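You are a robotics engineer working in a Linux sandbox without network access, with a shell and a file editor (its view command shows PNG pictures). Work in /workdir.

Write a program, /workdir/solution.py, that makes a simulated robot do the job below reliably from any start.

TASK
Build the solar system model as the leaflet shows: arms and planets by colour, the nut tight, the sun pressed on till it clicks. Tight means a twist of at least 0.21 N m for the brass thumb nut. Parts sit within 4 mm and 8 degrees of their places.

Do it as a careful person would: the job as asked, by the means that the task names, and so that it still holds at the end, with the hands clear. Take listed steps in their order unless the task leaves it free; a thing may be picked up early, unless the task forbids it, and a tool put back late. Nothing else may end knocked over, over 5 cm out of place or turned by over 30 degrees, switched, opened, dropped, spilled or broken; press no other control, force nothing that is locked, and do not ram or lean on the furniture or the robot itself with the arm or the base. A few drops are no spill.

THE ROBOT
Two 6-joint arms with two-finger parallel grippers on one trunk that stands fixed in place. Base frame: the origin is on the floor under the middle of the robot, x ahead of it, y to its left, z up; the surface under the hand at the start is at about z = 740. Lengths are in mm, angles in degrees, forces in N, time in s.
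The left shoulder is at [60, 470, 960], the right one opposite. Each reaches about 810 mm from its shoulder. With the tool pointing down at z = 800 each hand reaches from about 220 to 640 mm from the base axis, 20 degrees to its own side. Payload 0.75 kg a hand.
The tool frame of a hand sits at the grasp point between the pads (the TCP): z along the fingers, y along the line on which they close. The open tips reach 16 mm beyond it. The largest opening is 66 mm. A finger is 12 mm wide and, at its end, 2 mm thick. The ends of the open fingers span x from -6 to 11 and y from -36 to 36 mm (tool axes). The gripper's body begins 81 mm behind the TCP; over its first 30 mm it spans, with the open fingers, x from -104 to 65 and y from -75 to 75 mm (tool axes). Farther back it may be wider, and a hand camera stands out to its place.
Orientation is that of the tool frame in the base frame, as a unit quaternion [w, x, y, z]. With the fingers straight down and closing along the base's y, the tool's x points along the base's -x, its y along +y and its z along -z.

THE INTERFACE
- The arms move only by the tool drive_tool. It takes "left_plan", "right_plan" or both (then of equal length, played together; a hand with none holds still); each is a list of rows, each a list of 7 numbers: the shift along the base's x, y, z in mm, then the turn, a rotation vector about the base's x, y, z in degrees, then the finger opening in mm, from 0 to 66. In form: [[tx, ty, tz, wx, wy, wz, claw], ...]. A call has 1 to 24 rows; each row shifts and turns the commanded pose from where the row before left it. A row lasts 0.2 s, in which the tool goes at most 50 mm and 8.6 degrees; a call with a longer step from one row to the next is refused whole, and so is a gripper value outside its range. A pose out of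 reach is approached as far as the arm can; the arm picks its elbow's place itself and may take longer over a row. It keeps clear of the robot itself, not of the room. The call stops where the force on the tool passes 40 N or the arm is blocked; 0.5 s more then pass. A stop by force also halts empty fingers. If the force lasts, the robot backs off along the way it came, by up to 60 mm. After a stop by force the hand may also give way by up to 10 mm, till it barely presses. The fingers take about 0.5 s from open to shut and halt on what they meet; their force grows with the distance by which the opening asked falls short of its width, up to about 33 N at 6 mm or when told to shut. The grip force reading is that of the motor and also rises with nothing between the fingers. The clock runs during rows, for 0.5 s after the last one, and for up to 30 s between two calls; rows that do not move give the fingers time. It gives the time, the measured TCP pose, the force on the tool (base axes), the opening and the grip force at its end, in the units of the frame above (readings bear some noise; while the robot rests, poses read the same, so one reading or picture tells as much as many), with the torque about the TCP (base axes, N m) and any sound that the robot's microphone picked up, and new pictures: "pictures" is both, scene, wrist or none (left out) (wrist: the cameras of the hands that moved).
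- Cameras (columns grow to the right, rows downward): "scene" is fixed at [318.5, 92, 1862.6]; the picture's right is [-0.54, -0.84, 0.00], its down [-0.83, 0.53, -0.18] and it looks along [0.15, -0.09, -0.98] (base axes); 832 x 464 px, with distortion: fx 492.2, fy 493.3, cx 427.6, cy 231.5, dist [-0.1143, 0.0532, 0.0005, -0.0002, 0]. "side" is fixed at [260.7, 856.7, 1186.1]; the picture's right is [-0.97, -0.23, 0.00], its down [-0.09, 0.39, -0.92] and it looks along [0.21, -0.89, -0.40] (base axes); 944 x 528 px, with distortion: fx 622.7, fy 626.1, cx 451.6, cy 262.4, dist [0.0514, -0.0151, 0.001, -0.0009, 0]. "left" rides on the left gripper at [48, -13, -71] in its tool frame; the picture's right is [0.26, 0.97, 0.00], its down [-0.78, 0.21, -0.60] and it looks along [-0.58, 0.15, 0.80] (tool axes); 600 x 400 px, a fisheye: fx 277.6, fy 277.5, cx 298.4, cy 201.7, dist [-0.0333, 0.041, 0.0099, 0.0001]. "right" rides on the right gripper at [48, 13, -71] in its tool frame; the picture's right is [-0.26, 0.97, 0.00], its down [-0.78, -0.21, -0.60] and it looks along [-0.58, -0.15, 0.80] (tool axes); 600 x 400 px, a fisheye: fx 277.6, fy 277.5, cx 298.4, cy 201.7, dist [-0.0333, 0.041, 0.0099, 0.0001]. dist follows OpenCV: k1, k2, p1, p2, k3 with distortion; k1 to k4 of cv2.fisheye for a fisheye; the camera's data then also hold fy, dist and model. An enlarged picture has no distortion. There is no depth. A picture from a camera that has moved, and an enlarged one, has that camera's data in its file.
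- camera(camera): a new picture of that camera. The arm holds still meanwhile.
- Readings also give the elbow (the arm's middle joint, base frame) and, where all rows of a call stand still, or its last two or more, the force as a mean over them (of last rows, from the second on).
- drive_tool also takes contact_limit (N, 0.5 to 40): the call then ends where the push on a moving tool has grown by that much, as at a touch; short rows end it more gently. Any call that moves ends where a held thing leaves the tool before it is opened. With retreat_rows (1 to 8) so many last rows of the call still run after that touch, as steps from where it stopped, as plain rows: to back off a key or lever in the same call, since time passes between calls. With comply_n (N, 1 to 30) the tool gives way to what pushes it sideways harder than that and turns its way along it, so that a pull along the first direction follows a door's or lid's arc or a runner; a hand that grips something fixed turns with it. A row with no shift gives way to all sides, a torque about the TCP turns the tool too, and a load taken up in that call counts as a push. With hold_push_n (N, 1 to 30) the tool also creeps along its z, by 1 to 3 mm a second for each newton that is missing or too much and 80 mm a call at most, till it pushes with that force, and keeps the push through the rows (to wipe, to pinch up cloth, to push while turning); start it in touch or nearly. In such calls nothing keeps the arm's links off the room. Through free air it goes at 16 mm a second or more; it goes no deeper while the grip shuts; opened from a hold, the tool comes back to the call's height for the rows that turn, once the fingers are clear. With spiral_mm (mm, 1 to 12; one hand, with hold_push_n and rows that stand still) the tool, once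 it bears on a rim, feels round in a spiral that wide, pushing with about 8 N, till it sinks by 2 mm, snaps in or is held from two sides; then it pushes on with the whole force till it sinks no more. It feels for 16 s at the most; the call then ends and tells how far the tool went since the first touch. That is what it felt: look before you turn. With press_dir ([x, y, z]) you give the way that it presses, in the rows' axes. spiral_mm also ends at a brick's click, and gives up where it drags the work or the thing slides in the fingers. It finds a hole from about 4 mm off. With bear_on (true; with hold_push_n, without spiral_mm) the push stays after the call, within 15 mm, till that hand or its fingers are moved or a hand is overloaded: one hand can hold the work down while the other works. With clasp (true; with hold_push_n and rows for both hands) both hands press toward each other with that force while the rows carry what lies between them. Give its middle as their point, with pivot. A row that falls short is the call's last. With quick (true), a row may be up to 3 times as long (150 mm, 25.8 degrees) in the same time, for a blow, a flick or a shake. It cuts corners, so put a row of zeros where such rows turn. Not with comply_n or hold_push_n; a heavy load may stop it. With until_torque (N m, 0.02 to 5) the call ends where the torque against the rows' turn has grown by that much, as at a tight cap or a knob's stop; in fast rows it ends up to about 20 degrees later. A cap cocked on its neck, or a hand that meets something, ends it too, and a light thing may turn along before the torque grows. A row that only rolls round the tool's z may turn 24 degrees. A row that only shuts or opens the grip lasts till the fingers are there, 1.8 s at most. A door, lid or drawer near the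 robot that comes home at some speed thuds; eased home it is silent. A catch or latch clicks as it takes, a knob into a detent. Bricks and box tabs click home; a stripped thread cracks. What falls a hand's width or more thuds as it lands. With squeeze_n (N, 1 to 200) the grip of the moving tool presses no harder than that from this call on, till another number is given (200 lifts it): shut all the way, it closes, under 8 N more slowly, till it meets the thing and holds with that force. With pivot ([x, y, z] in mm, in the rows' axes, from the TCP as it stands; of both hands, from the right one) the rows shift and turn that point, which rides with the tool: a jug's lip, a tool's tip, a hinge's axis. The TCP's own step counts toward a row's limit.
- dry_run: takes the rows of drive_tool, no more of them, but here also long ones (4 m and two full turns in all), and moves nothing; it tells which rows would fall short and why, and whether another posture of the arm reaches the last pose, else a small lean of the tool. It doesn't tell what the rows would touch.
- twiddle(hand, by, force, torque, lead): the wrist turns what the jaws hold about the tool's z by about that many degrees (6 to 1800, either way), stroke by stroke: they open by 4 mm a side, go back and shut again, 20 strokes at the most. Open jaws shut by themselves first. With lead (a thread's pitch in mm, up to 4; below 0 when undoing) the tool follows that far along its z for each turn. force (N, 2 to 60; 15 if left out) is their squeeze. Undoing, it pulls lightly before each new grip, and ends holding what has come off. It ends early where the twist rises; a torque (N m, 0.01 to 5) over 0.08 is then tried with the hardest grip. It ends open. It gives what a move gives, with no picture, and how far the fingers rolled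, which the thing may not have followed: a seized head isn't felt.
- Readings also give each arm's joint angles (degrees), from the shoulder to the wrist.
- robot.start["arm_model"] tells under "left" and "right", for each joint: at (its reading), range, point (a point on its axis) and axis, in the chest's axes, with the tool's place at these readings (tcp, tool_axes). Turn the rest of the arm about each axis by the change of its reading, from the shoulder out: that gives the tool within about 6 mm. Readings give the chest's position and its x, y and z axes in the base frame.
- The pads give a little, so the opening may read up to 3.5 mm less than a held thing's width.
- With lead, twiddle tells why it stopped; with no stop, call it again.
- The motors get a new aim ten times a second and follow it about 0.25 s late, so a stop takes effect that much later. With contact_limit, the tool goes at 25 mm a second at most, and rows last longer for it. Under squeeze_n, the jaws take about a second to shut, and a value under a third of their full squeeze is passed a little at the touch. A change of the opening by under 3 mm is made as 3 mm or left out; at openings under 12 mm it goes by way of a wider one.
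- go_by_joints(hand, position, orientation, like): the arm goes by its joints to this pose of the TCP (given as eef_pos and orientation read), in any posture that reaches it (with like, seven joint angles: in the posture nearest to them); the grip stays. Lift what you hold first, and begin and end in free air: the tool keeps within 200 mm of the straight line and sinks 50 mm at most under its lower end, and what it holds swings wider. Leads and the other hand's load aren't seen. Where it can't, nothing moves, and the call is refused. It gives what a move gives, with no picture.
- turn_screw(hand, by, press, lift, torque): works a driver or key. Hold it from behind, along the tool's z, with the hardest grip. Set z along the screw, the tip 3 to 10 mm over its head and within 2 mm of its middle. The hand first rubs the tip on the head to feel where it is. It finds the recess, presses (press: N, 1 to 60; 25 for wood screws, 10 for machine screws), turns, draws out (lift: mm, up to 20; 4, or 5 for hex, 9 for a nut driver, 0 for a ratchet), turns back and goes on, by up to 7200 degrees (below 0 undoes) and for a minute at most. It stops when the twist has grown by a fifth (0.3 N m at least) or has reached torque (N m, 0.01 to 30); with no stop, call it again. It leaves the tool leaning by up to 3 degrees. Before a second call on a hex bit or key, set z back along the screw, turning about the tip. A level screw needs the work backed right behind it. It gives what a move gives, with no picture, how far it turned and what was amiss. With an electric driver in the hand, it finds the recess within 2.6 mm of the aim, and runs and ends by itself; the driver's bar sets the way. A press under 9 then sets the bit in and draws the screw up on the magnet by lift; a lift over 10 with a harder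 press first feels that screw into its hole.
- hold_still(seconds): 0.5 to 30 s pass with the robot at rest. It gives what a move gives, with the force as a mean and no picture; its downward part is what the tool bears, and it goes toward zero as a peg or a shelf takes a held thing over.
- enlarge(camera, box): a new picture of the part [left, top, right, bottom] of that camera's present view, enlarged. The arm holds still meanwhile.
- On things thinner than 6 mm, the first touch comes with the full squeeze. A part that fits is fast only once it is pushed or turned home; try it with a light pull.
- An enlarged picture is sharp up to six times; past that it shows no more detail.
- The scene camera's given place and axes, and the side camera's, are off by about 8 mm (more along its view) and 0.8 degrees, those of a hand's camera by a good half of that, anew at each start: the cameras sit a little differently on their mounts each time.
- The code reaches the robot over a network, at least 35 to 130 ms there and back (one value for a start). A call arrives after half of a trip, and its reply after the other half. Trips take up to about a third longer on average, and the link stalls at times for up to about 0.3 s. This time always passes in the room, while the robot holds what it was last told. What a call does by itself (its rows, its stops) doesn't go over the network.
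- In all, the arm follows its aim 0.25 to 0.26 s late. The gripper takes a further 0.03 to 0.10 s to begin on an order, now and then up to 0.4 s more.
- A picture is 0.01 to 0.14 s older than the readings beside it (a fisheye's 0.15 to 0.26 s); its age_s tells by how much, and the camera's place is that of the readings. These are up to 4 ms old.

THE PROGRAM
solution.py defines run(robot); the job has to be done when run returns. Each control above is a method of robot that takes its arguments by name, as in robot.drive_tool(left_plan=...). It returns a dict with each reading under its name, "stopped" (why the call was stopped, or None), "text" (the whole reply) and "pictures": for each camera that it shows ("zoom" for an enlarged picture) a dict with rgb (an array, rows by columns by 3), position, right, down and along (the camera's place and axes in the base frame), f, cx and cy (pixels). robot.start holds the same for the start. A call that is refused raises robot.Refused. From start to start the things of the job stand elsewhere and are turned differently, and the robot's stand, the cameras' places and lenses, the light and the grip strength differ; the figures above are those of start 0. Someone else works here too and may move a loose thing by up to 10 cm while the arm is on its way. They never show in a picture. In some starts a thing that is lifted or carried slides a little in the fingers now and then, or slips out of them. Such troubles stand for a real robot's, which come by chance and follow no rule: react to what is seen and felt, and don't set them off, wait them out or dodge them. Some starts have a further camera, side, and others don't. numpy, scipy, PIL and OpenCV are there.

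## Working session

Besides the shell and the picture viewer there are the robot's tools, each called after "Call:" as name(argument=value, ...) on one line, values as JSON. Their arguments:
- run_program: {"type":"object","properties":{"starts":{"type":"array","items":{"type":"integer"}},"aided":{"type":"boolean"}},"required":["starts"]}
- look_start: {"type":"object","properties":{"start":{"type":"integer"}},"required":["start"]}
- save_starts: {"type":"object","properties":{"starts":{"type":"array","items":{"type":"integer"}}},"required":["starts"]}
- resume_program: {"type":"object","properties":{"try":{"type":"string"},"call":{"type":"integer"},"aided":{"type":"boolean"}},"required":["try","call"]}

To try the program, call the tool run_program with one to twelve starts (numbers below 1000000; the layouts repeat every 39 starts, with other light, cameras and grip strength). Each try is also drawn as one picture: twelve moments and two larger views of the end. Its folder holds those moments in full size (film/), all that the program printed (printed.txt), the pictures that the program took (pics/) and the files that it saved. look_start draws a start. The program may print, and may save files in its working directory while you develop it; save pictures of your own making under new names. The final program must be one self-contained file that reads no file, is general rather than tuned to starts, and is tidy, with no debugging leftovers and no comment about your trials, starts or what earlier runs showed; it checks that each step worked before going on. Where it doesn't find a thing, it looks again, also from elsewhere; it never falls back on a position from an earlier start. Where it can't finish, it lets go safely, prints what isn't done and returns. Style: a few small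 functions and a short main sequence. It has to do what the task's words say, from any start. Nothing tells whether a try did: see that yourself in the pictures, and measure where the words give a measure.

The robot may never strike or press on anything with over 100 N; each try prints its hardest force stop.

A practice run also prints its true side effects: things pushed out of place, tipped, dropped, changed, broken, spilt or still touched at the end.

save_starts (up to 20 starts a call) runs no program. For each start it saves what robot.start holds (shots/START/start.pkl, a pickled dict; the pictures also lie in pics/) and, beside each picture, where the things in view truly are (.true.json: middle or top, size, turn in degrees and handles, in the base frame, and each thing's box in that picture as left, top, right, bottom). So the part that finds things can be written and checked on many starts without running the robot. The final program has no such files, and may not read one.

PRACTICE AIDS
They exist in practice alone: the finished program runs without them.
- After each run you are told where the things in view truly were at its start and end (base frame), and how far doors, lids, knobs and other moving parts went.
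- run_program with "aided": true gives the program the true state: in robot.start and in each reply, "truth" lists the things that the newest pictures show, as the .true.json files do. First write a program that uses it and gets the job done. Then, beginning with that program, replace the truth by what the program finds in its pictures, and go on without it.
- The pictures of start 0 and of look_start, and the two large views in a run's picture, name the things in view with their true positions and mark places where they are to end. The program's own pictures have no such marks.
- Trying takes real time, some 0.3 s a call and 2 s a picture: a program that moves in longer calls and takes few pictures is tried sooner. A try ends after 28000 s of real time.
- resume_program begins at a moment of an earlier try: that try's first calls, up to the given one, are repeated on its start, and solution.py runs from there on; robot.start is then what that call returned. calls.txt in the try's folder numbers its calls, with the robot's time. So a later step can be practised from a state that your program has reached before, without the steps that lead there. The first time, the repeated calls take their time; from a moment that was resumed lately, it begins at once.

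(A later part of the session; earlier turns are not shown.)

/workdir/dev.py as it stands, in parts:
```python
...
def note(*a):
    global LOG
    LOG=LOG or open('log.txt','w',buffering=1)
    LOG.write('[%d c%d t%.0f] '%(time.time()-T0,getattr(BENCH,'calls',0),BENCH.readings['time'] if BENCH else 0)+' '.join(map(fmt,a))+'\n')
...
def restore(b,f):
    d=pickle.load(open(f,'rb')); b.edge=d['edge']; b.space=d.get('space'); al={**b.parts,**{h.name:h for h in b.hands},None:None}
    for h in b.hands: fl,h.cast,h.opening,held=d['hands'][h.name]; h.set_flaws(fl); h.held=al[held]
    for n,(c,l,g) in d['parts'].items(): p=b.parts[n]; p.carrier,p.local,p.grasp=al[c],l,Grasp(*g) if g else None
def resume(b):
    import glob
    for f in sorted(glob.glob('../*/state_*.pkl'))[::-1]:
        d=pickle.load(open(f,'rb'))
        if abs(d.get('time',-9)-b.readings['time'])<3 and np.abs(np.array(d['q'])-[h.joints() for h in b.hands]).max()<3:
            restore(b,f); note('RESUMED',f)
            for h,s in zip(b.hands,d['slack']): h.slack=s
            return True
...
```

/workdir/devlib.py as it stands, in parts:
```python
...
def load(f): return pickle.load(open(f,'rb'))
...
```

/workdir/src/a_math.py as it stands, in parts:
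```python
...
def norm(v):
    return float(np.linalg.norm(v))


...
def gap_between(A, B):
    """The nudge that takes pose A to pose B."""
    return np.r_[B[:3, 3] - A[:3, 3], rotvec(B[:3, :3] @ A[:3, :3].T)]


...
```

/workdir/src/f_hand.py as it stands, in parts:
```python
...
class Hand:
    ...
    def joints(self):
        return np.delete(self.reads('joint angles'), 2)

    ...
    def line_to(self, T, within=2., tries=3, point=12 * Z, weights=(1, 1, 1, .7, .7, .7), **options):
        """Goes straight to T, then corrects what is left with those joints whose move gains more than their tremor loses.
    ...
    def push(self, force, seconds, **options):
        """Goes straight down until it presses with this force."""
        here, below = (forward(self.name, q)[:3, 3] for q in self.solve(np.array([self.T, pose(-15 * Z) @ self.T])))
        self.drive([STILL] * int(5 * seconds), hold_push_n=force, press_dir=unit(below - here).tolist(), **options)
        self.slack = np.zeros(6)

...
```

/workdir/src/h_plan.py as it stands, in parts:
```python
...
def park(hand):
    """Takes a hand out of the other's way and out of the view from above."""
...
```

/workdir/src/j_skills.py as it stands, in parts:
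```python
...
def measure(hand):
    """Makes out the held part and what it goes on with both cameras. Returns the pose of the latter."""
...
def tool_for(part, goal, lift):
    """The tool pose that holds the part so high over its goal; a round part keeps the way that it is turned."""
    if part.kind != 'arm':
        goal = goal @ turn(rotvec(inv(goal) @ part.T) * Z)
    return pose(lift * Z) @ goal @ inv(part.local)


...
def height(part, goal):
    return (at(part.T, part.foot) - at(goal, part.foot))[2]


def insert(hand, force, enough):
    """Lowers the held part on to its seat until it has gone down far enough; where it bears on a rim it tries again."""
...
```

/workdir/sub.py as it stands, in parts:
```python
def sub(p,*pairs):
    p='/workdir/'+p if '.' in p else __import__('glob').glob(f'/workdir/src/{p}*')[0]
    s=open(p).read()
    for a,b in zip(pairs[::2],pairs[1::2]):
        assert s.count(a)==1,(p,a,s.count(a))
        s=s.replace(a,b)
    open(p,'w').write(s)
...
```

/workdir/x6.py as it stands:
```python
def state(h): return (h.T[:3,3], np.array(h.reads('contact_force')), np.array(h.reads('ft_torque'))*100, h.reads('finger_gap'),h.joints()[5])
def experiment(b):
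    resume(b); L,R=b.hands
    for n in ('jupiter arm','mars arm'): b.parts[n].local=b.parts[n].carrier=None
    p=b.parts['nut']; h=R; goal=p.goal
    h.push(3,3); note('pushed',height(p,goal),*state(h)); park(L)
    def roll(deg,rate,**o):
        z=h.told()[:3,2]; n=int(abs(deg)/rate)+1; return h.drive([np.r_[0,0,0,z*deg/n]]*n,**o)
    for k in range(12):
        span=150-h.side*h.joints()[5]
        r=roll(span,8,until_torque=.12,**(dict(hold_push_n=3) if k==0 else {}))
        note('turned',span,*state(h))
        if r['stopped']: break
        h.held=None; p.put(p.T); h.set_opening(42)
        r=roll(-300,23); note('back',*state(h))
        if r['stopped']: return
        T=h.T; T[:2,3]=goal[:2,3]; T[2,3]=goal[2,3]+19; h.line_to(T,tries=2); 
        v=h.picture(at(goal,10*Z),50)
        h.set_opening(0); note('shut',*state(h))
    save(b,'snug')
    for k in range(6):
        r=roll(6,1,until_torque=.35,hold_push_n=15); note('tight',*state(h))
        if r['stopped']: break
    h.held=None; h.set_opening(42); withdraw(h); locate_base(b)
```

```bash
cd /workdir; cat src/b_colour.py src/b_vision.py src/c_fit.py src/d_find.py
```

```text
# ---------------------------------------------------------------- colours
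# Each paint: its colour in good light, how much it may gleam, and how common it is in a picture.
PAINTS = {
    'table': ((196, 183, 160), .02, 8), 'wood': ((216, 180, 122), .02, 8), 'black': ((34, 33, 33), .02, 2),
    'floor': ((150, 75, 48), .03, 1), 'navy': ((34, 44, 92), .06, 1), 'brass': ((160, 118, 22), .03, 1),
    'brown': ((140, 82, 46), .02, 1), 'sun': ((236, 168, 20), .03, 1), 'grey': ((120, 120, 126), .15, 1),
    'white': ((222, 218, 216), .08, 1), 'blue': ((32, 82, 172), .15, 1), 'red': ((190, 34, 40), .15, 1),
    'orange': ((226, 114, 46), .15, 1), 'yellow': ((212, 180, 48), .15, 1), 'teal': ((36, 160, 154), .15, 1),
    'purple': ((112, 60, 170), .15, 1), 'hole': ((44, 34, 20), .0, .2), 'stone': ((134, 131, 128), .1, .3),
    'rust': ((178, 54, 38), .1, .5), 'amber': ((208, 126, 50), .05, .5), 'gold': ((200, 164, 44), .08, .5)}
PAINT = {name: i for i, name in enumerate([*PAINTS, 'unknown'])}
UNKNOWN = PAINT['unknown']
PALE = [PAINT[name] for name in ('grey', 'white', 'stone')]
BINS = np.array([72, 72, 14])
RANDOM = np.random.default_rng(0)


def tint(rgb):
    """Red and blue against green, and the brightness, all as logarithms."""
    logs = np.log(rgb + 6.)
    return np.stack([logs[..., 0] - logs[..., 1], logs[..., 2] - logs[..., 1], logs.max(-1)], -1)


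def colour_cell(rgb):
    t = tint(rgb)
    place = np.concatenate([.5 + np.arcsinh(t[..., :2] / .3) / 6, (t[..., 2:] - 2.8) / 2.8], -1)
    return np.clip(place * BINS, 0, BINS - 1).astype(np.int32) @ np.array([BINS[1] * BINS[2], BINS[2], 1], np.int32)


def paint_beliefs(n=100000):
    """For each paint and each cell of the colour space: the belief that a pixel shows that paint, where it is looked for."""
    odds = []
    for colour, gleam, _ in PAINTS.values():
        shade = np.exp(RANDOM.triangular(-2.6, -.1, .7, (n, 1)))
        white = shade * RANDOM.exponential(1, (n, 1)) * RANDOM.choice([.006, gleam, 4 * gleam], (n, 1), p=[.67, .25, .08])
        light = shade * (np.array(colour) / 255 * RANDOM.normal(1, .022, (n, 3))) ** 2.2 + white
        rgb = np.clip(255 * light ** (1 / 2.2) + RANDOM.normal(0, 1.5, (n, 3)), 0, 255)
        counts = np.bincount(colour_cell(rgb), minlength=BINS.prod()).reshape(BINS) / n
        odds.append((.9 * gaussian_filter(counts, .6) + .1 * gaussian_filter(counts, (2.5, 2.5, 1))).ravel())
    odds, weight = np.array(odds), np.array([[paint[2]] for paint in PAINTS.values()])
    beliefs = 6 * odds / ((odds * weight).sum(0) + (6 - weight) * odds + 1e-5)
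    return np.vstack([beliefs, 0 * beliefs[0]]).astype(np.float32)


BELIEF = paint_beliefs()


def white_balance(rgb, cast):
    """The colour cast of a picture, told from the table in it; the cast given is kept where little of the table shows."""
    t = tint(rgb[::4, ::4].reshape(-1, 3))
    t = t[(t[:, 2] > 4.5) & (t[:, 2] < 5.5), :2] - tint(np.array(PAINTS['table'][0]))[:2]
    found = cast
    for width in (.06, .04, .03):
        near = np.exp(-.5 * ((t - found) ** 2).sum(1) / width ** 2)
        found = (near @ t + 300 * cast) / (near.sum() + 300)
    return found


# ---------------------------------------------------------------- pictures
class View:
    """A picture with its lens and the pose T of its camera (x right, y down, z along the view)."""

    def __init__(self, picture, cast=np.zeros(2)):
        self.rgb = cv2.GaussianBlur(picture['rgb'].astype(np.float32), (0, 0), .9)
        self.cast = white_balance(self.rgb, cast)
        self.cells = colour_cell(self.rgb * np.exp(-np.insert(self.cast, 1, 0)).astype(np.float32))
        self.size = np.array(self.rgb.shape[1::-1])
        self.f = np.array([picture['f'], picture.get('fy', picture['f'])])
        self.c = np.array([picture['cx'], picture['cy']])
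        self.lens, self.k = picture.get('model'), picture.get('dist')
        self.T = self.told = pose(picture['position'], axes(picture['along'], picture['right']))
        self.hiders, self.slack = [], .7

    def shifted(self, pixels):
        view = copy.copy(self)
        view.c = self.c + pixels
        return view

    def pixels(self, points):
        p = at(inv(self.T), points)
        xy = p[..., :2] / np.maximum(p[..., 2:], 1.)
        r = np.maximum(np.linalg.norm(xy, axis=-1, keepdims=True), 1e-9)
        return xy * self._bend(r) / r * self.f + self.c

    def rays(self, pixels):
        xy = (np.asarray(pixels, float) - self.c) / self.f
        r = np.maximum(np.linalg.norm(xy, axis=-1, keepdims=True), 1e-9)
        table = np.tan(np.linspace(0, 1.45, 400))
        xy = xy / r * (np.interp(r, self._bend(table), table) if self.lens else r)
        return unit(np.concatenate([xy, np.ones_like(r)], -1)) @ self.T[:3, :3].T

    def _bend(self, r):
        if self.lens == 'fisheye':
            t = np.arctan(r)
            return t * (1 + sum(k * t ** (2 * i + 2) for i, k in enumerate(self.k)))
        if self.lens:
            s = np.minimum(r, 1.2) ** 2
            return r * (1 + self.k[0] * s + self.k[1] * s * s)
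        return r

    def on_level(self, pixels, z):
        d = self.rays(pixels)
        return self.T[:3, 3] + d * (z - self.T[2, 3]) / np.minimum(d[..., 2:], -1e-3)

    def cell(self, pixels):
        u, v = np.moveaxis(np.clip(pixels + .5, 0, self.size - 1).astype(int), -1, 0)
        return self.cells[v, u]

    def inside(self, pixels, margin=2):
        return ((pixels > margin) & (pixels < self.size - 1 - margin)).all(-1)


def sample(image, pixels):
    """Values of an image at an array of sub-pixel places."""
    flat = pixels.reshape(-1, 2).astype(np.float32)
    padded = np.pad(flat, ((0, 1024 - len(flat) % 1024), (0, 0))).reshape(-1, 1024, 2)
    out = cv2.remap(image, padded, None, cv2.INTER_LINEAR, borderMode=cv2.BORDER_REPLICATE)
    return out.reshape(-1, *image.shape[2:])[:len(flat)].reshape(pixels.shape[:-1] + image.shape[2:])


# ---------------------------------------------------------------- solids
class Solid:
    """A box, an upright cylinder or a ball, with its half sizes, in the frame T of a part."""

    def __init__(self, kind, T, half, colour):
        self.kind, self.T, self.half, self.colour = kind, T, np.array(half, float), colour

    def moved(self, T):
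        solid = copy.copy(self)
        solid.T = T @ self.T
        return solid

    def hit(self, eye, rays):
        """Distance to the first hit of each ray (inf for a miss), and the surface normal there."""
        o, d, h = at(inv(self.T), eye), rays @ self.T[:3, :3], self.half
        d = np.where(np.abs(d) < 1e-9, 1e-9, d)
        near, far = np.minimum((-h - o) / d, (h - o) / d), np.maximum((-h - o) / d, (h - o) / d)
        curved = {'box': 0, 'rod': 2, 'ball': 3}[self.kind]
        if curved:
            a, b = (d[:, :curved] ** 2).sum(1), d[:, :curved] @ o[:curved]
            square = b * b - a * (o[:curved] @ o[:curved] - h[0] ** 2)
            root = np.sqrt(np.maximum(square, 0))
            near[:, :curved] = np.where(square > 0, (-b - root) / a, 1e9)[:, None]
            far[:, :curved] = ((-b + root) / a)[:, None]
        t, face = near.max(1), near.argmax(1)
        normal = -np.sign(d) * np.eye(3)[face]
        if curved:
            radial = (o + d * t[:, None]) * (np.arange(3) < curved) / h[0]
            normal = np.where((face < curved)[:, None], radial, normal)
        return np.where((t < far.min(1)) & (t > 0), t, np.inf), normal @ self.T[:3, :3].T

    def distance(self, points):
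        p = np.abs(at(inv(self.T), points))
        if self.kind == 'ball':
            return np.linalg.norm(p, axis=-1) - self.half[0]
        if self.kind == 'rod':
            p = np.stack([np.hypot(p[..., 0], p[..., 1]), p[..., 2]], -1)
        out = p - self.half[-p.shape[-1]:]
        return np.linalg.norm(np.maximum(out, 0), axis=-1) + np.minimum(out.max(-1), 0)

    def edges(self, eye, step):
        """Points and tangents, about a step apart, on all lines that may show as edges from the eye."""
        o, h = at(inv(self.T), eye), self.half
        lines, circles = [], []
        if self.kind == 'box':
            for i in range(3):
                a, b, c = np.roll(np.diag(h), -i, 0)
                lines += [(s * b + t * c, a) for s in (-1, 1) for t in (-1, 1) if h[i] > .2 and (h[2] > .2 or i == 2 or (s, t)[1 - i] > 0)]
        elif self.kind == 'rod':
            circles = [(s * h[2] * Z, h[0], np.eye(3)) for s in ((-1, 1) if h[2] > .2 else (1,))]
            if h[2] > .2 and norm(o[:2]) > 1.1 * h[0]:
                spread = np.degrees(np.arccos(h[0] / norm(o[:2])))
                lines = [(h[0] * heading(bearing(o) + s * spread), h[2] * Z) for s in (-1, 1)]
        elif norm(o) > h[0]:
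            k = (h[0] / norm(o)) ** 2
            circles = [(o * k, h[0] * np.sqrt(1 - k), axes(o, [.3, .5, .8]))]
        P, D = [np.zeros((0, 3))], [np.zeros((0, 3))]
        for middle, reach in lines:
            n = int(np.clip(2 * norm(reach) / step, 2, 40))
            P.append(middle + ((np.arange(n) + 1.) / (n + 1) * 2 - 1)[:, None] * reach)
            D.append(np.tile(unit(reach), (n, 1)))
        for middle, radius, R in circles:
            t = np.linspace(0, 2 * np.pi, int(np.clip(6.3 * radius / step, 10, 90)), endpoint=False)[:, None]
            P.append(middle + radius * (np.cos(t) * R[:, 0] + np.sin(t) * R[:, 1]))
            D.append(np.cos(t) * R[:, 1] - np.sin(t) * R[:, 0])
        return at(self.T, np.vstack(P)), np.vstack(D) @ self.T[:3, :3].T


class Hull(Solid):
    """The convex hull of some corners."""

    def __init__(self, corners, colour):
        middle = corners.mean(0)
        super().__init__('hull', pose(middle), np.abs(corners - middle).max(0), colour)
        planes = np.unique(ConvexHull(corners - middle).equations.round(4), axis=0)
        self.normals, self.offsets = planes[:, :3], planes[:, 3]

    def hit(self, eye, rays):
        slope = rays @ self.T[:3, :3] @ self.normals.T + 1e-12
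        t = -(self.normals @ at(inv(self.T), eye) + self.offsets) / slope
        near, far = np.where(slope < 0, t, -np.inf), np.where(slope > 0, t, np.inf).min(1)
        t = near.max(1)
        return np.where((t < far) & (t > 0), t, np.inf), self.normals[near.argmax(1)] @ self.T[:3, :3].T

    def distance(self, points):
        return (at(inv(self.T), points) @ self.normals.T + self.offsets).max(-1)


class Room:
    """Solids to keep clear of."""

    def __init__(self, solids):
        self.solids = [s for s in solids if s.half[2] > .2]
        self.middles = np.array([s.T[:3, 3] for s in self.solids])
        self.bounds = np.array([norm(s.half) for s in self.solids])

    def clearance(self, points, radii, far):
        """The least distance between the solids and balls about the points; told up to far."""
        near = cdist(self.middles, points) - radii - self.bounds[:, None] < far
        return min([far] + [(self.solids[i].distance(points[near[i]]) - radii[near[i]]).min() for i in np.flatnonzero(near.any(1))])


def box(low, high, colour, T=np.eye(4)):
    low, high = np.array(low, float), np.array(high, float)
    return Solid('box', T @ pose((low + high) / 2), (high - low) / 2, colour)


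def rod(radius, z0, z1, colour, x=0., y=0.):
    return Solid('rod', pose([x, y, (z0 + z1) / 2]), [radius, radius, (z1 - z0) / 2], colour)


def ball(radius, z, colour):
    return Solid('ball', pose([0, 0, z]), [radius] * 3, colour)


def placed(solids, T):
    return [s.moved(T) for s in solids]


def cast(solids, eye, rays):
    """Which solid each ray meets first (-1 for none), how far off, and the normal there."""
    offsets = np.array([s.T[:3, 3] for s in solids]) - eye
    wide = (offsets ** 2).sum(1) - (offsets @ rays.T).max(1, initial=0) ** 2 > [s.half @ s.half for s in solids]
    hits = [(np.full(len(rays), np.inf), rays) if missed else s.hit(eye, rays) for s, missed in zip(solids, wide)]
    t = np.array([h[0] for h in hits])
    first, rows = t.argmin(0), np.arange(len(rays))
    depth = t[first, rows]
    return np.where(np.isfinite(depth), first, -1), depth, np.array([h[1] for h in hits])[first, rows]


def paints_seen(solids, first, normals):
    """The paints that rays meet. Grey and white take the colour of the light from the table where they do not face up."""
    paints = np.array([PAINT[s.colour] for s in solids] + [UNKNOWN])[first]
    return np.where(np.isin(paints, PALE) & (normals[:, 2] < .45), UNKNOWN, paints)


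def outline(view, solids, T, hiders=(), spacing=7.):
    """The edges of a part at pose T that show in a view: points in the part's frame, their pixels,
    normals in the picture, and the colours on the near and the far side of each normal."""
    eye, world = view.T[:3, 3], placed(solids, T)
    found = [s.edges(eye, spacing * norm(s.T[:3, 3] - eye) / view.f[0]) for s in world]
    P, D = (np.vstack([f[i] for f in found]) for i in (0, 1))
    owner = np.repeat(np.arange(len(world)), [len(f[0]) for f in found])
    uv = view.pixels(P)
    along = view.pixels(P + .1 * D) - uv
    keep = view.inside(uv, 4) & ((P - eye) @ view.T[:3, 2] > 20)
    keep &= np.linalg.norm(along, axis=1) > .025 * view.f[0] / np.linalg.norm(P - eye, axis=1)
    P, uv, owner, n = P[keep], uv[keep], owner[keep], unit(along[keep]) @ [[0, 1], [-1, 0]]
    world = world + list(hiders) + view.hiders
    reach = np.linalg.norm(P - eye, axis=1)
    (i, di, ni), (j, dj, nj) = (cast(world, eye, view.rays(uv + s * .6 * n)) for s in (-1, 1))
    di, dj = np.minimum(di, 1e5), np.minimum(dj, 1e5)
    slack = 1.5 + 4 * reach / view.f[0]
    own = ((i == owner) | (j == owner)) & (np.minimum(di, dj) > reach - slack - 2)
    a, b = paints_seen(world, i, ni), paints_seen(world, j, nj)
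    colours = np.array([s.colour for s in world] + [''])
    differ = (colours[i] != colours[j]) | ((ni * nj).sum(1) < .7) | (np.abs(di - dj) > 2 * slack + 2)
    keep = own & differ
    return at(inv(T), P[keep]), uv[keep], n[keep], a[keep], b[keep]


# ---------------------------------------------------------------- fitting a part to its edges
def edge_score(near, far, a, b):
    """How well the colour cells on the two sides of a place speak for an edge between the paints a and b."""
    a, b = a[:, None], b[:, None]
    contrast = np.maximum(BELIEF[a, near] - BELIEF[a, far], BELIEF[b, far] - BELIEF[b, near])
    crease = np.where(a == UNKNOWN, .6, np.minimum(BELIEF[a, near], BELIEF[a, far]))
    return np.clip(.15 + np.where(a == b, .75 * crease, 1.5 * contrast), .1, 1)


def scan(view, uv, n, a, b, reach):
    """Along each normal, the offsets and strengths of the three likeliest places of its edge."""
    s = np.arange(-reach - 3, reach + 4.)
    line = uv[:, None] + s[:, None] * n[:, None]
    side = (n @ [[0, 1], [-1, 0]])[:, None]
    c = sum(sample(view.rgb, line + k * side) for k in (-1.5, 0, 1.5)) / 3
    step = np.linalg.norm(c[:, 2:] - c[:, :-2], axis=2)
    before, here, after = step[:, 1:-3], step[:, 2:-2], step[:, 3:-1]
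    offset = s[3:-3] + np.clip((before - after) / np.minimum(2 * (before - 2 * here + after), -1e-6), -.5, .5)
    strength = here ** 2 / (here ** 2 + (5 + .05 * c[:, 3:-3].mean(2)) ** 2) * ((here >= before) & (here > after))
    cells = view.cell(line)
    strength = strength * edge_score(cells[:, :-6], cells[:, 6:], a, b) * view.inside(line[:, 3:-3])
    best = np.argsort(-strength, axis=1)[:, :3]
    return np.take_along_axis(offset, best, 1), np.take_along_axis(strength, best, 1)


def slide(view, solids, T, hiders, reach):
    """T shifted across the line of sight to where the outline matches best, within reach (mm)."""
    P, uv, n, a, b = outline(view, solids, T, hiders, 12.)
    if len(P) < 8:
        return T, 0.
    middle = at(T, P.mean(0))
    distance = norm(middle - view.T[:3, 3])
    radius = reach * view.f[0] / distance
    step = max(2., radius / 16)
    g = np.arange(-int(radius / step), int(radius / step) + 1) * step
    shifts = np.array([(u, v) for u in g for v in g if np.hypot(u, v) <= radius])
    image = cv2.GaussianBlur(view.rgb, (0, 0), step / 2)
    places = uv[:, None] + shifts
    near, far = (sample(image, places + s * step * n[:, None]) for s in (-1, 1))
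    d = np.linalg.norm(far - near, axis=2)
    score = d / (d + 10 + .1 * (near + far).mean(2)) * edge_score(*(view.cell(places + s * step * n[:, None]) for s in (-1, 1)), a, b) * view.inside(places)
    score = score.mean(0) * (1 - .15 * (shifts ** 2).sum(1) / radius ** 2)
    ray = view.rays(view.pixels(middle) + shifts[score.argmax()])
    return pose(T[:3, 3] + view.T[:3, 3] + distance * ray - middle, T[:3, :3]), float(score.max())


def matches(view, solids, T, hiders, reach):
    """A part's edges near pose T in a view: the offsets and strengths of the picture's edges beside them,
    and how each moves with a nudge of the pose and with a shift of the picture."""
    P, uv, n, a, b = outline(view, solids, T, hiders)
    moves = [((view.pixels(at(nudge(T, d), P)) - uv) * n).sum(1) / .01 for d in .01 * np.eye(6)]
    return (*scan(view, uv, n, a, b, reach), np.column_stack(moves), n)


def fit(views, solids, T, prior, hiders=(), reaches=(10, 7, 4, 3), about=None):
    """The pose near T that lays a part's outline on the edges in the views, each of which may be off by its slack.
    prior is the covariance of the pose about T. Returns the pose, its covariance, the share of the outline found,
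    and the views as shifted."""
    about, size = T if about is None else about, 6 + 2 * len(views)
    slack = [view.slack * view.f[0] / norm(view.T[:3, 3] - T[:3, 3]) for view in views]
    stiffness = np.linalg.inv(block_diag(prior, np.diag(np.repeat(slack, 2) ** 2)))
    shift = np.zeros((len(views), 2))
    for reach in reaches:
        seen = [matches(view.shifted(s), solids, T, hiders, reach) for view, s in zip(views, shift)]
        offset, strength, moves = (np.vstack([m[i] for m in seen]) for i in range(3))
        J, step = np.hstack([moves, block_diag(*[m[3] for m in seen])]), np.zeros(size)
        pull = stiffness @ np.r_[gap_between(T, about), -shift.ravel()]
        for sigma in np.maximum(reach / np.array([1.5, 2, 2, 3, 3, 4, 4]), 1):
            w = strength * np.exp(-.5 * ((offset - (J @ step)[:, None]) / sigma) ** 2)
            w /= (w.sum(1, keepdims=True) + .12) * (sigma ** 2 + 5)
            H = stiffness + (J.T * w.sum(1)) @ J
            step = np.linalg.solve(H, pull + J.T @ (w * offset).sum(1))
        T, shift = nudge(T, step), shift + step[6:].reshape(-1, 2)
    found = (strength * np.exp(-.5 * ((offset - (J @ step)[:, None]) / 1.5) ** 2)).max(1)
    return T, np.linalg.inv(H)[:6, :6], found.sum() / (len(found) + 3), [v.shifted(s) for v, s in zip(views, shift)]


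def spread(mm, degrees):
    return np.diag(np.r_[np.broadcast_to(mm, 3), np.broadcast_to(degrees, 3)] ** 2.)


# ---------------------------------------------------------------- finding a part anywhere in a picture
def cloud(solids, low, high, n):
    """n random points whose distance from the surface of the solids lies between low (inside) and high (outside)."""
    points = np.vstack([at(s.T, RANDOM.uniform(-1, 1, (int(40 * n * s.half.max() ** .5), 3)) * (s.half + max(high, 0)))
                        for s in solids])
    depth = np.min([s.distance(points) for s in solids], 0)
    return RANDOM.permutation(points[(depth > low) & (depth < high)])[:n]


def glance(views, part, guesses):
    """A quick score for each of many poses: the part's paints inside it, none around it, and resting on the table."""
    points = np.einsum('nij,kj->nki', guesses[:, :3, :3], np.vstack([part.core, part.halo])) + guesses[:, None, :3, 3]
    paints = np.r_[part.core_paints, [PAINT[part.colour]] * len(part.halo)]
    weights = np.r_[np.full(len(part.core), 1 / len(part.core)), np.full(len(part.halo), -.5 / len(part.halo))]
    score = 0.
    for view in views:
        uv = view.pixels(points)
        score = score + (BELIEF[paints, view.cell(uv)] * view.inside(uv)) @ weights / len(views)
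    lowest = points[:, :len(part.core), 2].min(1) - TABLE
    return score - .01 * np.maximum(-lowest - 2, 0) - .001 * np.maximum(lowest - 14, 0)


def spots(view, part, where):
    """Places on the table's level under each patch of the part's colour that is of a likely size."""
    count, label, stats, middles = cv2.connectedComponentsWithStats((BELIEF[PAINT[part.colour]][view.cells] > .5).view(np.uint8))
    places = view.on_level(middles, TABLE + 20)
    area = stats[:, 4] * (np.linalg.norm(places - view.T[:3, 3], axis=1) / view.f[0]) ** 2 / part.area
    likely = np.abs(np.log(area + 1e-9)) + 9 * ~where(places)
    return [RANDOM.choice(np.argwhere(label == i)[:, ::-1], 600) for i in np.argsort(likely)[:5] if i and likely[i] < 2.3]


def seeds(view, part, pixels):
    """Random resting poses of the part that each cover one of the pixels."""
    n = len(pixels)
    R = Rotation.from_rotvec(RANDOM.uniform(0, 2 * np.pi, (n, 1)) * Z).as_matrix() @ RANDOM.choice(part.rests, n)
    core = np.einsum('nij,kj->nki', R, part.core[part.core_paints == PAINT[part.colour]])
    point = core[np.arange(n), RANDOM.integers(0, core.shape[1], n)]
    height = TABLE + RANDOM.uniform(1, 13, n) + point[:, 2] - core[..., 2].min(1)
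    return poses(view.on_level(pixels, height[:, None]) - point, R)


def distinct(part, guesses, scores, count, apart=15):
    """The best-scoring poses that differ from one another."""
    marks = np.einsum('nij,kj->nki', guesses[:, :3, :3], part.marks) + guesses[:, None, :3, 3]
    chosen, scores = [], scores.copy()
    while len(chosen) < count and scores.max() > -1:
        chosen.append(scores.argmax())
        scores[np.linalg.norm(marks - marks[chosen[-1]], axis=2).max(1) < apart] = -1
    return guesses[chosen]


def climb(views, part, guesses):
    """Each pose improved by random steps of falling size; returns the poses and their scores."""
    n, tries = len(guesses), 30
    for size in (1, 1, .7, .7, .5, .5, .35, .25):
        step = RANDOM.normal(0, size, (n, tries, 6)) * (RANDOM.random((n, tries, 6)) < .5) * (np.arange(tries) > 0)[:, None]
        turns = Rotation.from_rotvec((step[..., 3:] * part.wobble).reshape(-1, 3), degrees=True).as_matrix()
        trial = np.repeat(guesses @ pose(part.middle), tries, 0)
        trial[:, :3, 3] += 4 * step[..., :3].reshape(-1, 3)
        trial[:, :3, :3] = trial[:, :3, :3] @ turns
        trial = trial @ pose(-part.middle)
        scores = glance(views, part, trial).reshape(n, tries)
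        guesses = trial.reshape(n, tries, 4, 4)[np.arange(n), scores.argmax(1)]
    return guesses, scores.max(1)


def overlap(views, part, T, hiders=()):
    """How well the part's paints in the views cover its drawing at pose T and no more, from 0 to 1."""
    both, either = 0., 1e-6
    for view in views:
        uv = view.pixels(at(T, part.halo))
        low, high = uv.min(0), uv.max(0)
        low, high = low - .15 * (high - low).max(), high + .15 * (high - low).max()
        grid = np.stack(np.meshgrid(*np.linspace(low, high, 60).T), -1).reshape(-1, 2)
        grid = grid[view.inside(grid)]
        if len(grid):
            world = placed(part.solids, T) + list(hiders) + view.hiders
            first, _, normals = cast(world, view.T[:3, 3], view.rays(grid))
            paints, cells = paints_seen(world, first, normals), view.cell(grid)
            own = (first < len(part.solids)) & (paints != UNKNOWN)
            both += BELIEF[paints[own], cells[own]].sum()
            either += own.sum() + (BELIEF[PAINT[part.colour], cells[first < 0]] ** 2).sum()
    return both / either


def about_middle(part, T, mm, degrees):
    """Covariance of a pose that may be off by so much at the part's middle, and turned about it."""
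    J = np.eye(6)
    J[:3, 3:] = np.radians(np.cross(np.eye(3), T[:3, :3] @ part.middle))
    return J @ spread(mm, degrees) @ J.T


def reaches(views, T, mm):
    """How many pixels far to look for edges in each round of a fit that may begin so many mm off."""
    first = np.clip(max(mm * v.f[0] / norm(v.T[:3, 3] - T[:3, 3]) for v in views), 4, 24)
    return np.geomspace(first, 3, 3 + int(first / 6)).round()


def refine(views, part, T, prior, hiders=(), reach=2.):
    """The part's outline fitted to the views from within reach (mm). Returns the pose, its covariance and a score."""
    T, covariance, share, views = fit(views, part.solids, T, prior, hiders, reaches(views, T, reach))
    return T, covariance, share * overlap(views, part, T, hiders)


def variants(views, part, T, hiders):
    """The likeliest poses that leave the part's main solid where it is, told by its lesser solids."""
    guesses = T @ pose(part.middle) @ part.spins @ pose(-part.middle)
    lesser = part.solids[0].distance(part.core) > 1
    points = (np.einsum('nij,kj->nki', guesses[:, :3, :3], part.core[lesser]) + guesses[:, None, :3, 3]).reshape(-1, 3)
    paints, scores = np.tile(part.core_paints[lesser], len(guesses)), -.3 * np.maximum(TABLE - 3 - points[:, 2], 0)
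    for view in views:
        eye, uv = view.T[:3, 3], view.pixels(points)
        first, depth, _ = cast(placed(part.solids[:1], T) + list(hiders) + view.hiders, eye, unit(points - eye))
        shows = (depth > np.linalg.norm(points - eye, axis=1)) & ((first != 0) | (paints != PAINT[part.colour]))
        scores += (BELIEF[paints, view.cell(uv)] - .35) * shows * view.inside(uv)
    scores = scores.reshape(len(guesses), -1).sum(1) / (20 * len(views)) + .03 * guesses[:, 2, 2]
    return distinct(part, guesses, np.maximum(scores, -.99), 3)


def find(views, part, where, hiders=()):
    """The likeliest pose of a part in the views among the places allowed, with its score (0 if none is seen)."""
    guesses = [seeds(view, part, pixels) for view in views for pixels in spots(view, part, where)]
    if not guesses:
        return None, 0.
    guesses = np.vstack(guesses)
    guesses, scores = climb(views, part, distinct(part, guesses, glance(views, part, guesses), 10, 25))
    rough = []
    for T in distinct(part, guesses, scores, 2, 25):
        T = fit(views, part.solids[:1], T, about_middle(part, T, 4, 12), hiders, reaches(views, T, 3.))[0]
        rough += list(variants(views, part, T, hiders))
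    fits = [refine(views, part, T, about_middle(part, T, 3, 15), hiders) for T in rough]
    T, _, score = max(fits, key=lambda found: found[2])
    return T, score
```

```bash
cd /workdir; ./lg 027 | tail -20; ./st 026; cat devlib.py show.py sub.py; ls runs/027_start0 | head -30
```

```text
runs/027_start0
1053 Traceback (most recent call last):
 line 1824, in experiment
 line 679, in goal
ValueError: matmul: Input operand 0 does not have enough dimensions (has 0, gufunc core with signature (n?,k),(k,m?)->(n?,m?) requires 1)

026_start0 clamp_disc_picked:493 disc:513 nut_picked:531 nut_hover:537 nut_on:546
import glob,pickle,sys,time
for _f in sorted(glob.glob('/workdir/src/[a-y]_*.py')): exec(compile(open(_f).read(),_f,'exec'))
from mont import mont
np.set_printoptions(precision=2,suppress=True,linewidth=200)
def draw(view,items,img=None,scale=1):
    img=np.clip(view.rgb[...,::-1],0,255).astype(np.uint8).copy() if img is None else img
    if scale!=1: img=cv2.resize(img,None,fx=scale,fy=scale,interpolation=cv2.INTER_CUBIC)
    for solids,T,col in items:
        P,uv,n,a,b=outline(view,solids,T,spacing=5/scale)[:5]
        for p in (uv+.5)*scale-.5: cv2.circle(img,(int(round(p[0])),int(round(p[1]))),0 if scale<2 else 1,col,-1)
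    return img
def load(f): return pickle.load(open(f,'rb'))
def tpose(st,h):
    q=st[h+'_orientation']; return pose(st[h+'_eef_pos'],Rotation.from_quat([*q[1:],q[0]]).as_matrix())
def getview(run,n):
    d=load(f'/workdir/runs/{run}/v{n:03d}.pkl'); v=View.__new__(View); v.__dict__=d
    v.rgb=cv2.imdecode(d['rgb'],1)[...,::-1].astype(np.float32); v.cells=colour_cell(v.rgb*np.exp(-np.insert(v.cast,1,0)).astype(np.float32))
    hs=[]
    for s in d['hiders']:
        o=(Hull if s['kind']=='hull' else Solid).__new__(Hull if s['kind']=='hull' else Solid); o.__dict__=s; hs.append(o)
    v.hiders=hs; return v
def label(im,t): cv2.putText(im,str(t),(5,28),0,1,(0,255,0),2); return im
def note(*a): print(*a)
def save(*a): pass
def brief(x): return f"({x.hand.name} c{x.cost:.1f} p{x.grasp.point.round()} w{x.grasp.width} lean{int(angle((x.T @ x.grasp.G)[:3, 2], -Z))} o{x.opening})"
def offline(run,tag):
    class R: pass
    r=R(); d=load(f'/workdir/runs/{run}/state_{tag}.pkl'); r.start={'time':0}; b=Bench(r)
    b.edge=d['edge']; b.space=d.get('space'); al={**b.parts,**{h.name:h for h in b.hands},None:None}
    for h,q in zip(b.hands,d['q']):
        fl,h.cast,h.opening,held=d['hands'][h.name]; h.set_flaws(fl); h.held=al[held]; T=forward(h.name,q)
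        r.start.update({h.name+'_joint angles':np.insert(q,2,0),h.name+'_eef_pos':T[:3,3],h.name+'_orientation':np.roll(Rotation.from_matrix(T[:3,:3]).as_quat(),1),h.name+'_finger_gap':h.opening})
    for n,(c,l,g) in d['parts'].items(): p=b.parts[n]; p.carrier,p.local,p.grasp=al[c],l,Grasp(*g) if g else None
    return b
from devlib import *
run=sys.argv[1]; cols=int(sys.argv[2]); w=int(sys.argv[3]); over='-o' in sys.argv; ims=[]; P=make_parts() if over else {}
ns=[]
for a in sys.argv[4:]:
    if a[0]!='-': ns+=list(range(int(a.split('-')[0]),int(a.split('-')[-1])+1))
for n in ns:
    v=getview(run,n); items=[]
    if over:
        try: parts=load(f'/workdir/runs/{run}/v{n+1:03d}.pkl')['parts'] if '-n' in sys.argv else v.parts
        except Exception: parts=v.parts
        items=[(P[k].solids,T,(0,255,0)) for k,T in parts.items()]
    im=draw(v,items,scale=1); s=max(im.shape[:2]); im=cv2.copyMakeBorder(im,0,s-im.shape[0],0,s-im.shape[1],0); ims.append(label(im,f'{n}{v.hand[0]}'))
mont(ims,'tmp/m.png',cols,w)
def sub(p,*pairs):
    p='/workdir/'+p if '.' in p else __import__('glob').glob(f'/workdir/src/{p}*')[0]
    s=open(p).read()
    for a,b in zip(pairs[::2],pairs[1::2]):
        assert s.count(a)==1,(p,a,s.count(a))
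        s=s.replace(a,b)
    open(p,'w').write(s)
def fn(p,name,new):
    """replace (or with new='' delete) a top-level or method def"""
    import re
    p='/workdir/'+p if '.' in p else __import__('glob').glob(f'/workdir/src/{p}*')[0]
    L=open(p).read().split('\n'); i=[k for k,l in enumerate(L) if re.match(r'\s*(def|class) '+name+r'\b',l)]
    assert len(i)==1,(p,name,i); i=i[0]; ind=len(L[i])-len(L[i].lstrip()); j=i+1
    while j<len(L) and (not L[j].strip() or len(L[j])-len(L[j].lstrip())>ind): j+=1
    if new:
        while not L[j-1].strip(): j-=1
    L[i:j]=new.strip('\n').split('\n') if new else []
    open(p,'w').write('\n'.join(L).rstrip('\n')+'\n')
calls.txt
film
film.png
log.txt
printed.txt
solution.py
```

```bash
cd /workdir; ./py - <<'E'
from sub import *
sub('x6.py',"    resume(b); L,R=b.hands\n","    restore(b,'../026_start0/state_nut_on.pkl'); L,R=b.hands; note(b.readings['time'],R.joints(),pickle.load(open('../026_start0/state_nut_on.pkl','rb'))['q'][1])\n")
E
./mk x6.py; ./lg 026 | tail -40
```

```text
1015 last look 0.46 0.93 [0.1 -0.3 -0.5 0 -0.1 0 ]
1018 close in [-1.5 -0.3 0.3 0.1 0.2 0.2]
1020 gap 28.60 29.40 [0.3 0.4 0.3 0.2 -0.3 0 ]
1024 STATE nut_picked
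1024 ONWARD (right c0.6 p[0 0 9.] w29.4 lean0 o39.4)
1043 STATE nut_hover
1043 measure 0.71 [-0.8 0 -0.4 0 0.1 0.2] 0.40 [-0.4 -0.3 0.8 0 0 0 ]
1049 hover [1 1.6 -2.5 -0.5 0.5 0 ]
1051 entry [1.1 0.4 3.4 -0.9 0.7 0 ]
1053 pushed [0.3 0.4 11.7 -1.1 0.9 0 ] [356.3 -3.4 852.8] [1.8 2.7 3.7] [-22 19 2.] 28.60 23.40
1053 measure 0.72 [0.4 0.1 -0.4 0.1 0 0.1] 0.44 [0.2 0 -0.1 -0.2 -0.1 0 ]
1053 STATE nut_on
1056 turned 126.60 7.64 [355.6 -5.3 836.3] [-3.8 -6.4 -0.4] [-19 37 -5.] 28.40 150.10
1060 REPLY drive_tool stopped in row 12 (right hand): the arm was blocked (hand on something outside); the commanded pose is now the measured one stops so far: 1 | stopped in row 12 (right hand): the arm was blocked (hand on somet
1060 back [368.9 -15 833.6] [-2.3 6.9 1.3] [-5 -68 77.] 42.20 -60.00
1062 REPLY drive_tool None stops so far: 1
1063 REPLY drive_tool stopped in row 5 (right hand): the arm was blocked (hand on the other arm); the commanded pose is now the measured one stops so far: 2 | stopped in row 5 (right hand): the arm was blocked (hand on the other a
1063 turned 208.40 6.51 [346 -0.3 835.1] [7.3 9.8 0.7] [-27 10 6.] 0.00 -19.40
1065 REPLY drive_tool None stops so far: 2
1067 REPLY drive_tool None stops so far: 2
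1067 back [336.3 4.7 839.3] [-7.5 -13.1 1 ] [19 1 0.] 41.60 -175.00
1069 REPLY drive_tool None stops so far: 2
1073 REPLY drive_tool None stops so far: 2
1073 turned 325.30 -24.03 [341.1 3 804.6] [8.3 12.8 5.8] [-9 13 -1.] 0.00 149.30
1074 REPLY drive_tool None stops so far: 2
1078 REPLY drive_tool None stops so far: 2
1078 back [335.8 1.6 800.5] [-2.7 -3.2 2.8] [-28 -10 2.] 42.40 -149.50
1079 REPLY drive_tool None stops so far: 2
1083 REPLY drive_tool None stops so far: 2
1083 turned 299.70 -54.69 [334.9 2.9 773.9] [4.5 8.4 6.7] [-68 60 58.] 0.00 144.50
1084 REPLY drive_tool None stops so far: 2
1088 REPLY drive_tool None stops so far: 2
1088 back [360.3 -10.5 774.9] [9.9 9 7.5] [5 1 -8.] 41.60 -149.80
1089 REPLY drive_tool None stops so far: 2
1093 REPLY drive_tool None stops so far: 2
1093 turned 300.80 -72.71 [323.6 5.5 755.9] [0.8 10.3 10.3] [-24 24 6.] 0.00 148.80
1095 REPLY drive_tool None stops so far: 2
1098 REPLY drive_tool None stops so far: 2
1098 back [381.5 -29.7 757.8] [13.2 1.7 9.9] [0 8 -23.] 40.80 -148.50
1099 REPLY drive_tool None stops so far: 2
```

View /workdir/runs/027_start0/film.png

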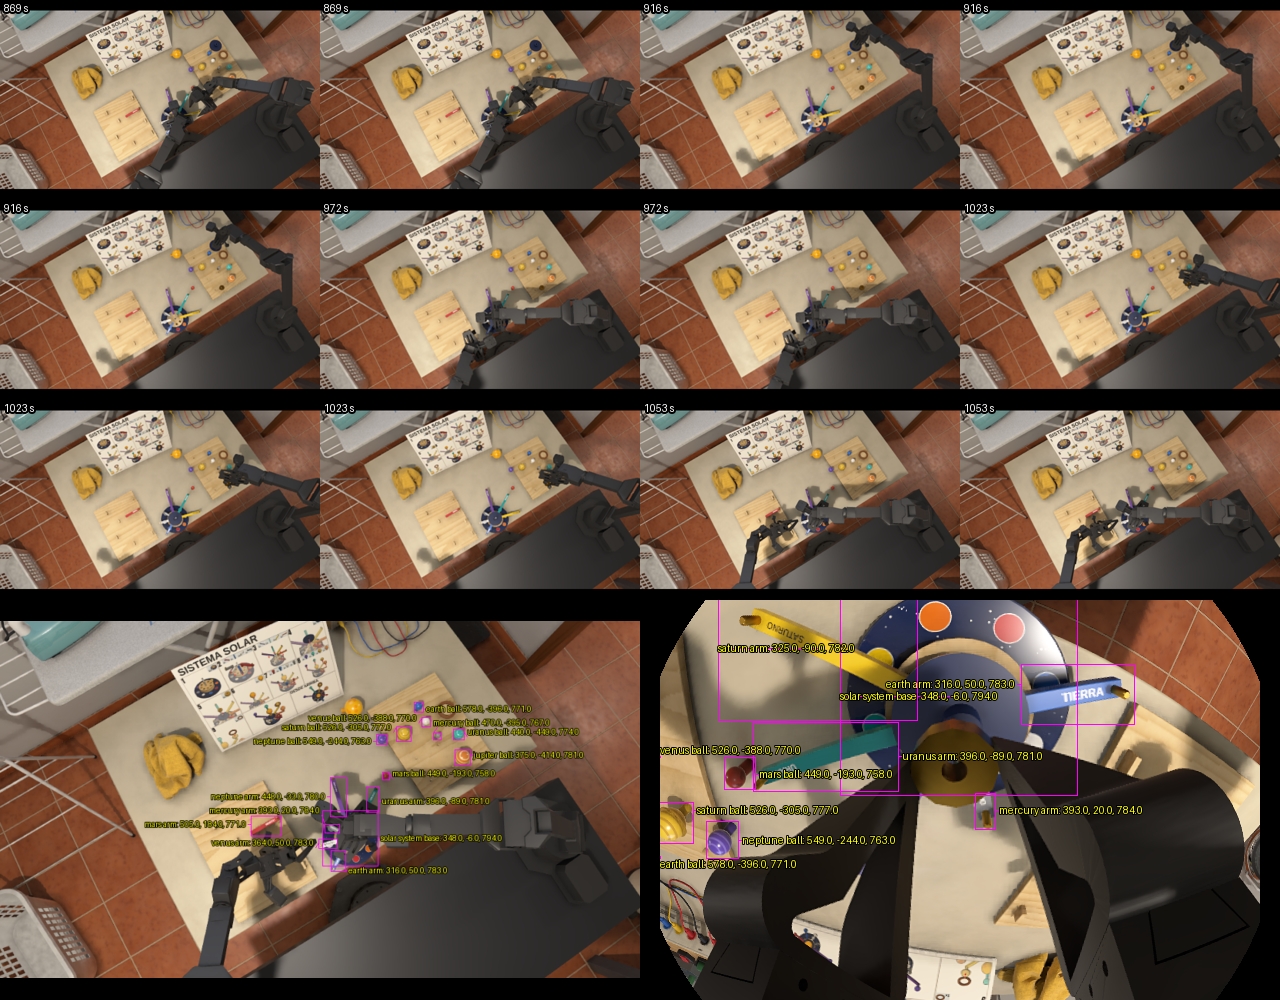

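```bash
cd /workdir; ./py - <<'E'
from sub import *
sub('x6.py',"    h.push(3,3); note('pushed',height(p,goal),*state(h)); park(L)\n","""    goal=measure(h)@p.seat; note('h',height(p,goal),gap_between(p.T,goal)[:3])
    h.push(3,3); note('pushed',height(p,goal),*state(h))
    if height(p,goal)>10 or norm((p.T-goal)[:2,3])>4:
        h.line_to(tool_for(p,goal,p.stroke+11),mm=6); insert(h,5,p.stroke-8); goal=p.goal;  note('pushed',height(p,goal),*state(h))
    park(L)
""")
E
./mk x6.py
```

```text
(no output)
```

Call:
resume_program(try="026_start0", call=546)

```text
start 0: the program ran to its end; ended at 1349 s after 130 calls; force stops 0; side effects: solar jupiter arm on the floor; picture: runs/028_start0/film.png
truly, at the start (base frame, mm): solar system base middle [408.0, -4.0, 794.0], turned -12.0 degrees; mercury arm middle [385.0, 331.0, 757.0], turned 60.0 degrees; venus arm middle [600.0, 331.0, 757.0], turned 154.0 degrees; earth arm middle [323.0, 190.0, 757.0], turned 147.0 degrees; mars arm middle [507.0, 186.0, 771.0], turned -91.0 degrees; jupiter arm middle [489.0, 384.0, 758.0], turned -72.0 degrees; saturn arm middle [338.0, 341.0, 757.0], turned 114.0 degrees; uranus arm middle [584.0, 209.0, 771.0], turned -91.0 degrees; neptune arm middle [475.0, 147.0, 757.0], turned 147.0 degrees; mercury ball middle [470.0, -395.0, 767.0], turned 96.0 degrees; venus ball middle [526.0, -388.0, 770.0], turned -40.0 degrees; earth ball middle [578.0, -396.0, 771.0], turned 106.0 degrees; mars ball middle [449.0, -193.0, 758.0], turned 93.0 degrees; jupiter ball middle [375.0, -414.0, 781.0], turned 78.0 degrees; saturn ball middle [526.0, -305.0, 777.0], turned 160.0 degrees; uranus ball middle [440.0, -449.0, 774.0], turned -6.0 degrees
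truly, at the end (base frame, mm): solar system base middle [341.0, -7.0, 794.0], turned 164.0 degrees; mercury arm middle [393.0, -1.0, 784.0], turned 6.0 degrees; venus arm middle [378.0, 38.0, 784.0], turned 50.0 degrees; earth arm middle [334.0, 57.0, 784.0], turned 96.0 degrees; mars arm middle [505.0, 184.0, 771.0], turned -91.0 degrees; saturn arm middle [288.0, -76.0, 784.0], turned -127.0 degrees; uranus arm middle [354.0, -101.0, 784.0], turned -82.0 degrees; neptune arm middle [422.0, -70.0, 784.0], turned -38.0 degrees; mercury ball middle [470.0, -395.0, 767.0], turned 96.0 degrees; venus ball middle [526.0, -388.0, 770.0], turned -40.0 degrees; earth ball middle [578.0, -396.0, 771.0], turned 106.0 degrees; mars ball middle [449.0, -193.0, 758.0], turned 93.0 degrees; jupiter ball middle [375.0, -414.0, 781.0], turned 78.0 degrees; saturn ball middle [526.0, -305.0, 777.0], turned 160.0 degrees; uranus ball middle [440.0, -449.0, 774.0], turned -6.0 degrees; neptune ball middle [549.0, -244.0, 763.0], turned 153.0 degrees
EXC
```

```bash
cd /workdir; ./lg
```

```text
runs/028_start0
1053 1053.20 [59.5 44 58.7 -3.6 77.2 23.9] [59.9 45.2 59.8 -4.8 73.9 23.4]
1053 measure 0.66 [-0.1 -0.1 -0.1 0.1 0.1 -0.1] 0.09 [-1.1 -1.3 0.4 -3.9 3.9 0.2]
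1053 h 41.68 [4.5 5.2 -41.7]
1059 pushed 41.69 [353.5 -6.9 870.1] [1.7 2.7 6.4] [1 6 0.] 28.40 23.90
1063 measure 0.64 [0.1 0.2 -0.3 0 0.1 0 ] 0.11 [0.6 0.5 -2.8 -1.6 2.2 0.1]
1068 hover 1.52 [0.3 0.7 0 1.7 -2.3 -0.1]
1070 entry [-0.3 0.6 3.9 1.3 -2.1 0 ]
1073 pushed 10.83 [-1.1 0 -25.2 1 -1.9 0 ]
1077 measure 0.65 [-0.4 0.2 -0.3 0.1 0.1 0.4] 0.38 [-0.9 0.4 -2.6 5 -5.4 -0.1]
1080 hover 0.73 [0.4 0 -4.7 0.1 0 0 ]
1082 entry [-1.2 -1.3 4.4 0 0.2 0 ]
1085 pushed 10.42 [-0.6 -0.8 -25.6 0.2 0 0 ]
1088 measure 0.74 [0 0.1 -0.4 0.1 0.1 0 ] 0.37 [-1.2 -0.8 0.5 -3.7 6 0 ]
1092 hover 0.81 [-0.3 0.7 -2.4 0.5 0.4 0 ]
1094 entry [0.3 1 7.6 0.4 0.7 0 ]
1097 pushed 21.82 [0.2 1 -14.2 0.4 0.9 0 ]
1115 REPLY drive_tool None the right tool went since the first touch: [0.0, -0.1, -0.2]
1116 pushed 28.68 [0.2 0.4 -7.3 0.1 1 0 ]
1116 pushed 6.94 [356.5 -2.8 840.8] [2.8 3.5 7.2] [21 -9 0.] 28.40 31.30
1130 turned 118.70 [354.5 -6.3 837.9] [-4.5 -5.9 6.9] [18 -2 12.] 28.80 148.90
1134 back [355.9 -8.1 828.5] [5.2 10.2 0.4] [-23 13 -7.] 41.80 -149.10
1138 shut [356.2 -3.2 829.9] [4 8.7 -1 ] [-31 16 -4.] 28.00 -148.90
1150 turned 298.90 [357.5 -4.4 831.1] [6.7 9.8 -4.2] [-11 41 -1.] 28.20 147.70
1155 back [357.2 -0.6 833.5] [8.9 17.1 -3.2] [-33 6 -1.] 42.20 -150.20
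1158 shut [357.7 -4.6 830.3] [4.7 8.4 -0.3] [-12 18 -11.] 28.20 -150.70
1170 turned 300.70 [358.7 -4.9 829.9] [8.9 13.6 3.2] [-27 37 -8.] 28.20 148.40
1175 back [354 -4.8 822 ] [10.1 16.7 -3.5] [-25 15 -4.] 42.20 -149.70
1179 shut [361.8 -4.7 836.7] [1.5 -0.6 2.6] [14 20 3.] 28.40 -150.10
1189 turned 300.10 [359.3 -3 833.6] [6.5 11.1 3.4] [-10 58 2.] 28.40 148.90
1194 back [356.3 -4.5 823.1] [8.8 16.8 -4.9] [-16 11 -6.] 42.20 -149.50
1198 shut [362.4 -4.8 836.6] [-2.5 -7.4 -0.5] [60 2 10.] 28.60 -149.60
1208 turned 299.60 [360.5 -3.1 836.5] [8.9 15.2 2.7] [-24 56 -3.] 28.40 148.50
1213 back [357 -3.1 828.8] [10.1 19.8 -2.3] [-18 15 -5.] 42.20 -149.50
1217 shut [360.9 -5.2 841.4] [0.8 -3.8 1 ] [-14 10 -9.] 28.00 -149.60
1228 turned 299.60 [356.6 -1.7 844.2] [-1.8 -5.3 3.4] [-38 48 1.] 7.20 148.20
1232 back [353 -0.2 830.8] [9.7 18.5 -3.8] [-17 1 -1.] 42.20 -150.20
1236 shut [357.1 -2 834.2] [8.9 16.1 0 ] [-27 1 -6.] 28.80 -151.00
1248 turned 301.00 [355.8 -2.1 835.4] [8 15.6 2.9] [-45 26 4.] 28.00 148.30
1252 back [354.7 -1.1 829.5] [12.1 21.8 -2.5] [-23 4 -1.] 42.00 -150.30
1256 shut [356.8 -2.9 836.1] [6.4 11.7 -0.7] [-22 -1 -3.] 28.40 -150.40
1267 turned 300.40 [348 3.2 842.6] [3.5 11.4 1 ] [-13 13 5.] 7.20 148.30
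1272 back [355.2 1.5 836.2] [12.5 24.6 -2.3] [-18 1 -10.] 42.60 -149.40
1276 shut [349.4 0.8 834.2] [0.8 9.6 0.3] [28 -6 -1.] 28.80 -150.20
1285 REPLY drive_tool stopped in row 24 (right hand): the torque grew by the amount asked; the commanded pose is now the measured one stopped in row 24 (right hand): the torque grew by the amount asked; the commanded pose is now t
1285 turned 300.20 [348.1 -2 835.3] [7.4 12.8 3.2] [-15 23 -25.] 28.60 32.60
1285 STATE snug
1288 tight [348.5 -2 834.4] [-1.2 -0.9 17.7] [-8 48 13.] 28.80 36.30
1290 tight [348.6 -1.9 834.3] [-2.4 -3.6 18.5] [-14 48 17.] 28.80 42.00
1292 tight [348.7 -1.7 834.1] [-3.2 -4.1 19.7] [-24 40 24.] 28.80 47.60
1294 tight [348.9 -1.9 833.8] [-3.9 -6.8 17.7] [-23 36 33.] 29.00 53.10
1296 tight [349.1 -1.8 833.4] [-7.2 -13.9 17.1] [24 30 41.] 29.20 58.70
1298 tight [347.7 -1.7 831.6] [-8.8 -15.9 17.1] [45 10 34.] 29.60 65.40
1307 locate base 0.41 [-6.7 -1 0 0 0 -23.6]
1315 locate base 0.31 [-6 -1.2 0 0 0 -23.2]
1323 locate base 0.33 [-7 -0.7 0 0 0 -23.2]
1336 locate base 0.36 [0.8 -0.3 0 0 0 -0.1]
1342 locate base 0.34 [0.8 0 0 0 0 -0.3]
1349 locate base 0.32 [0.6 -0.3 0 0 0 0 ]
1349 Traceback (most recent call last):
 line 1847, in experiment
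 line 1376, in locate_base
<run_path>.Trouble: the base is not to be seen
```

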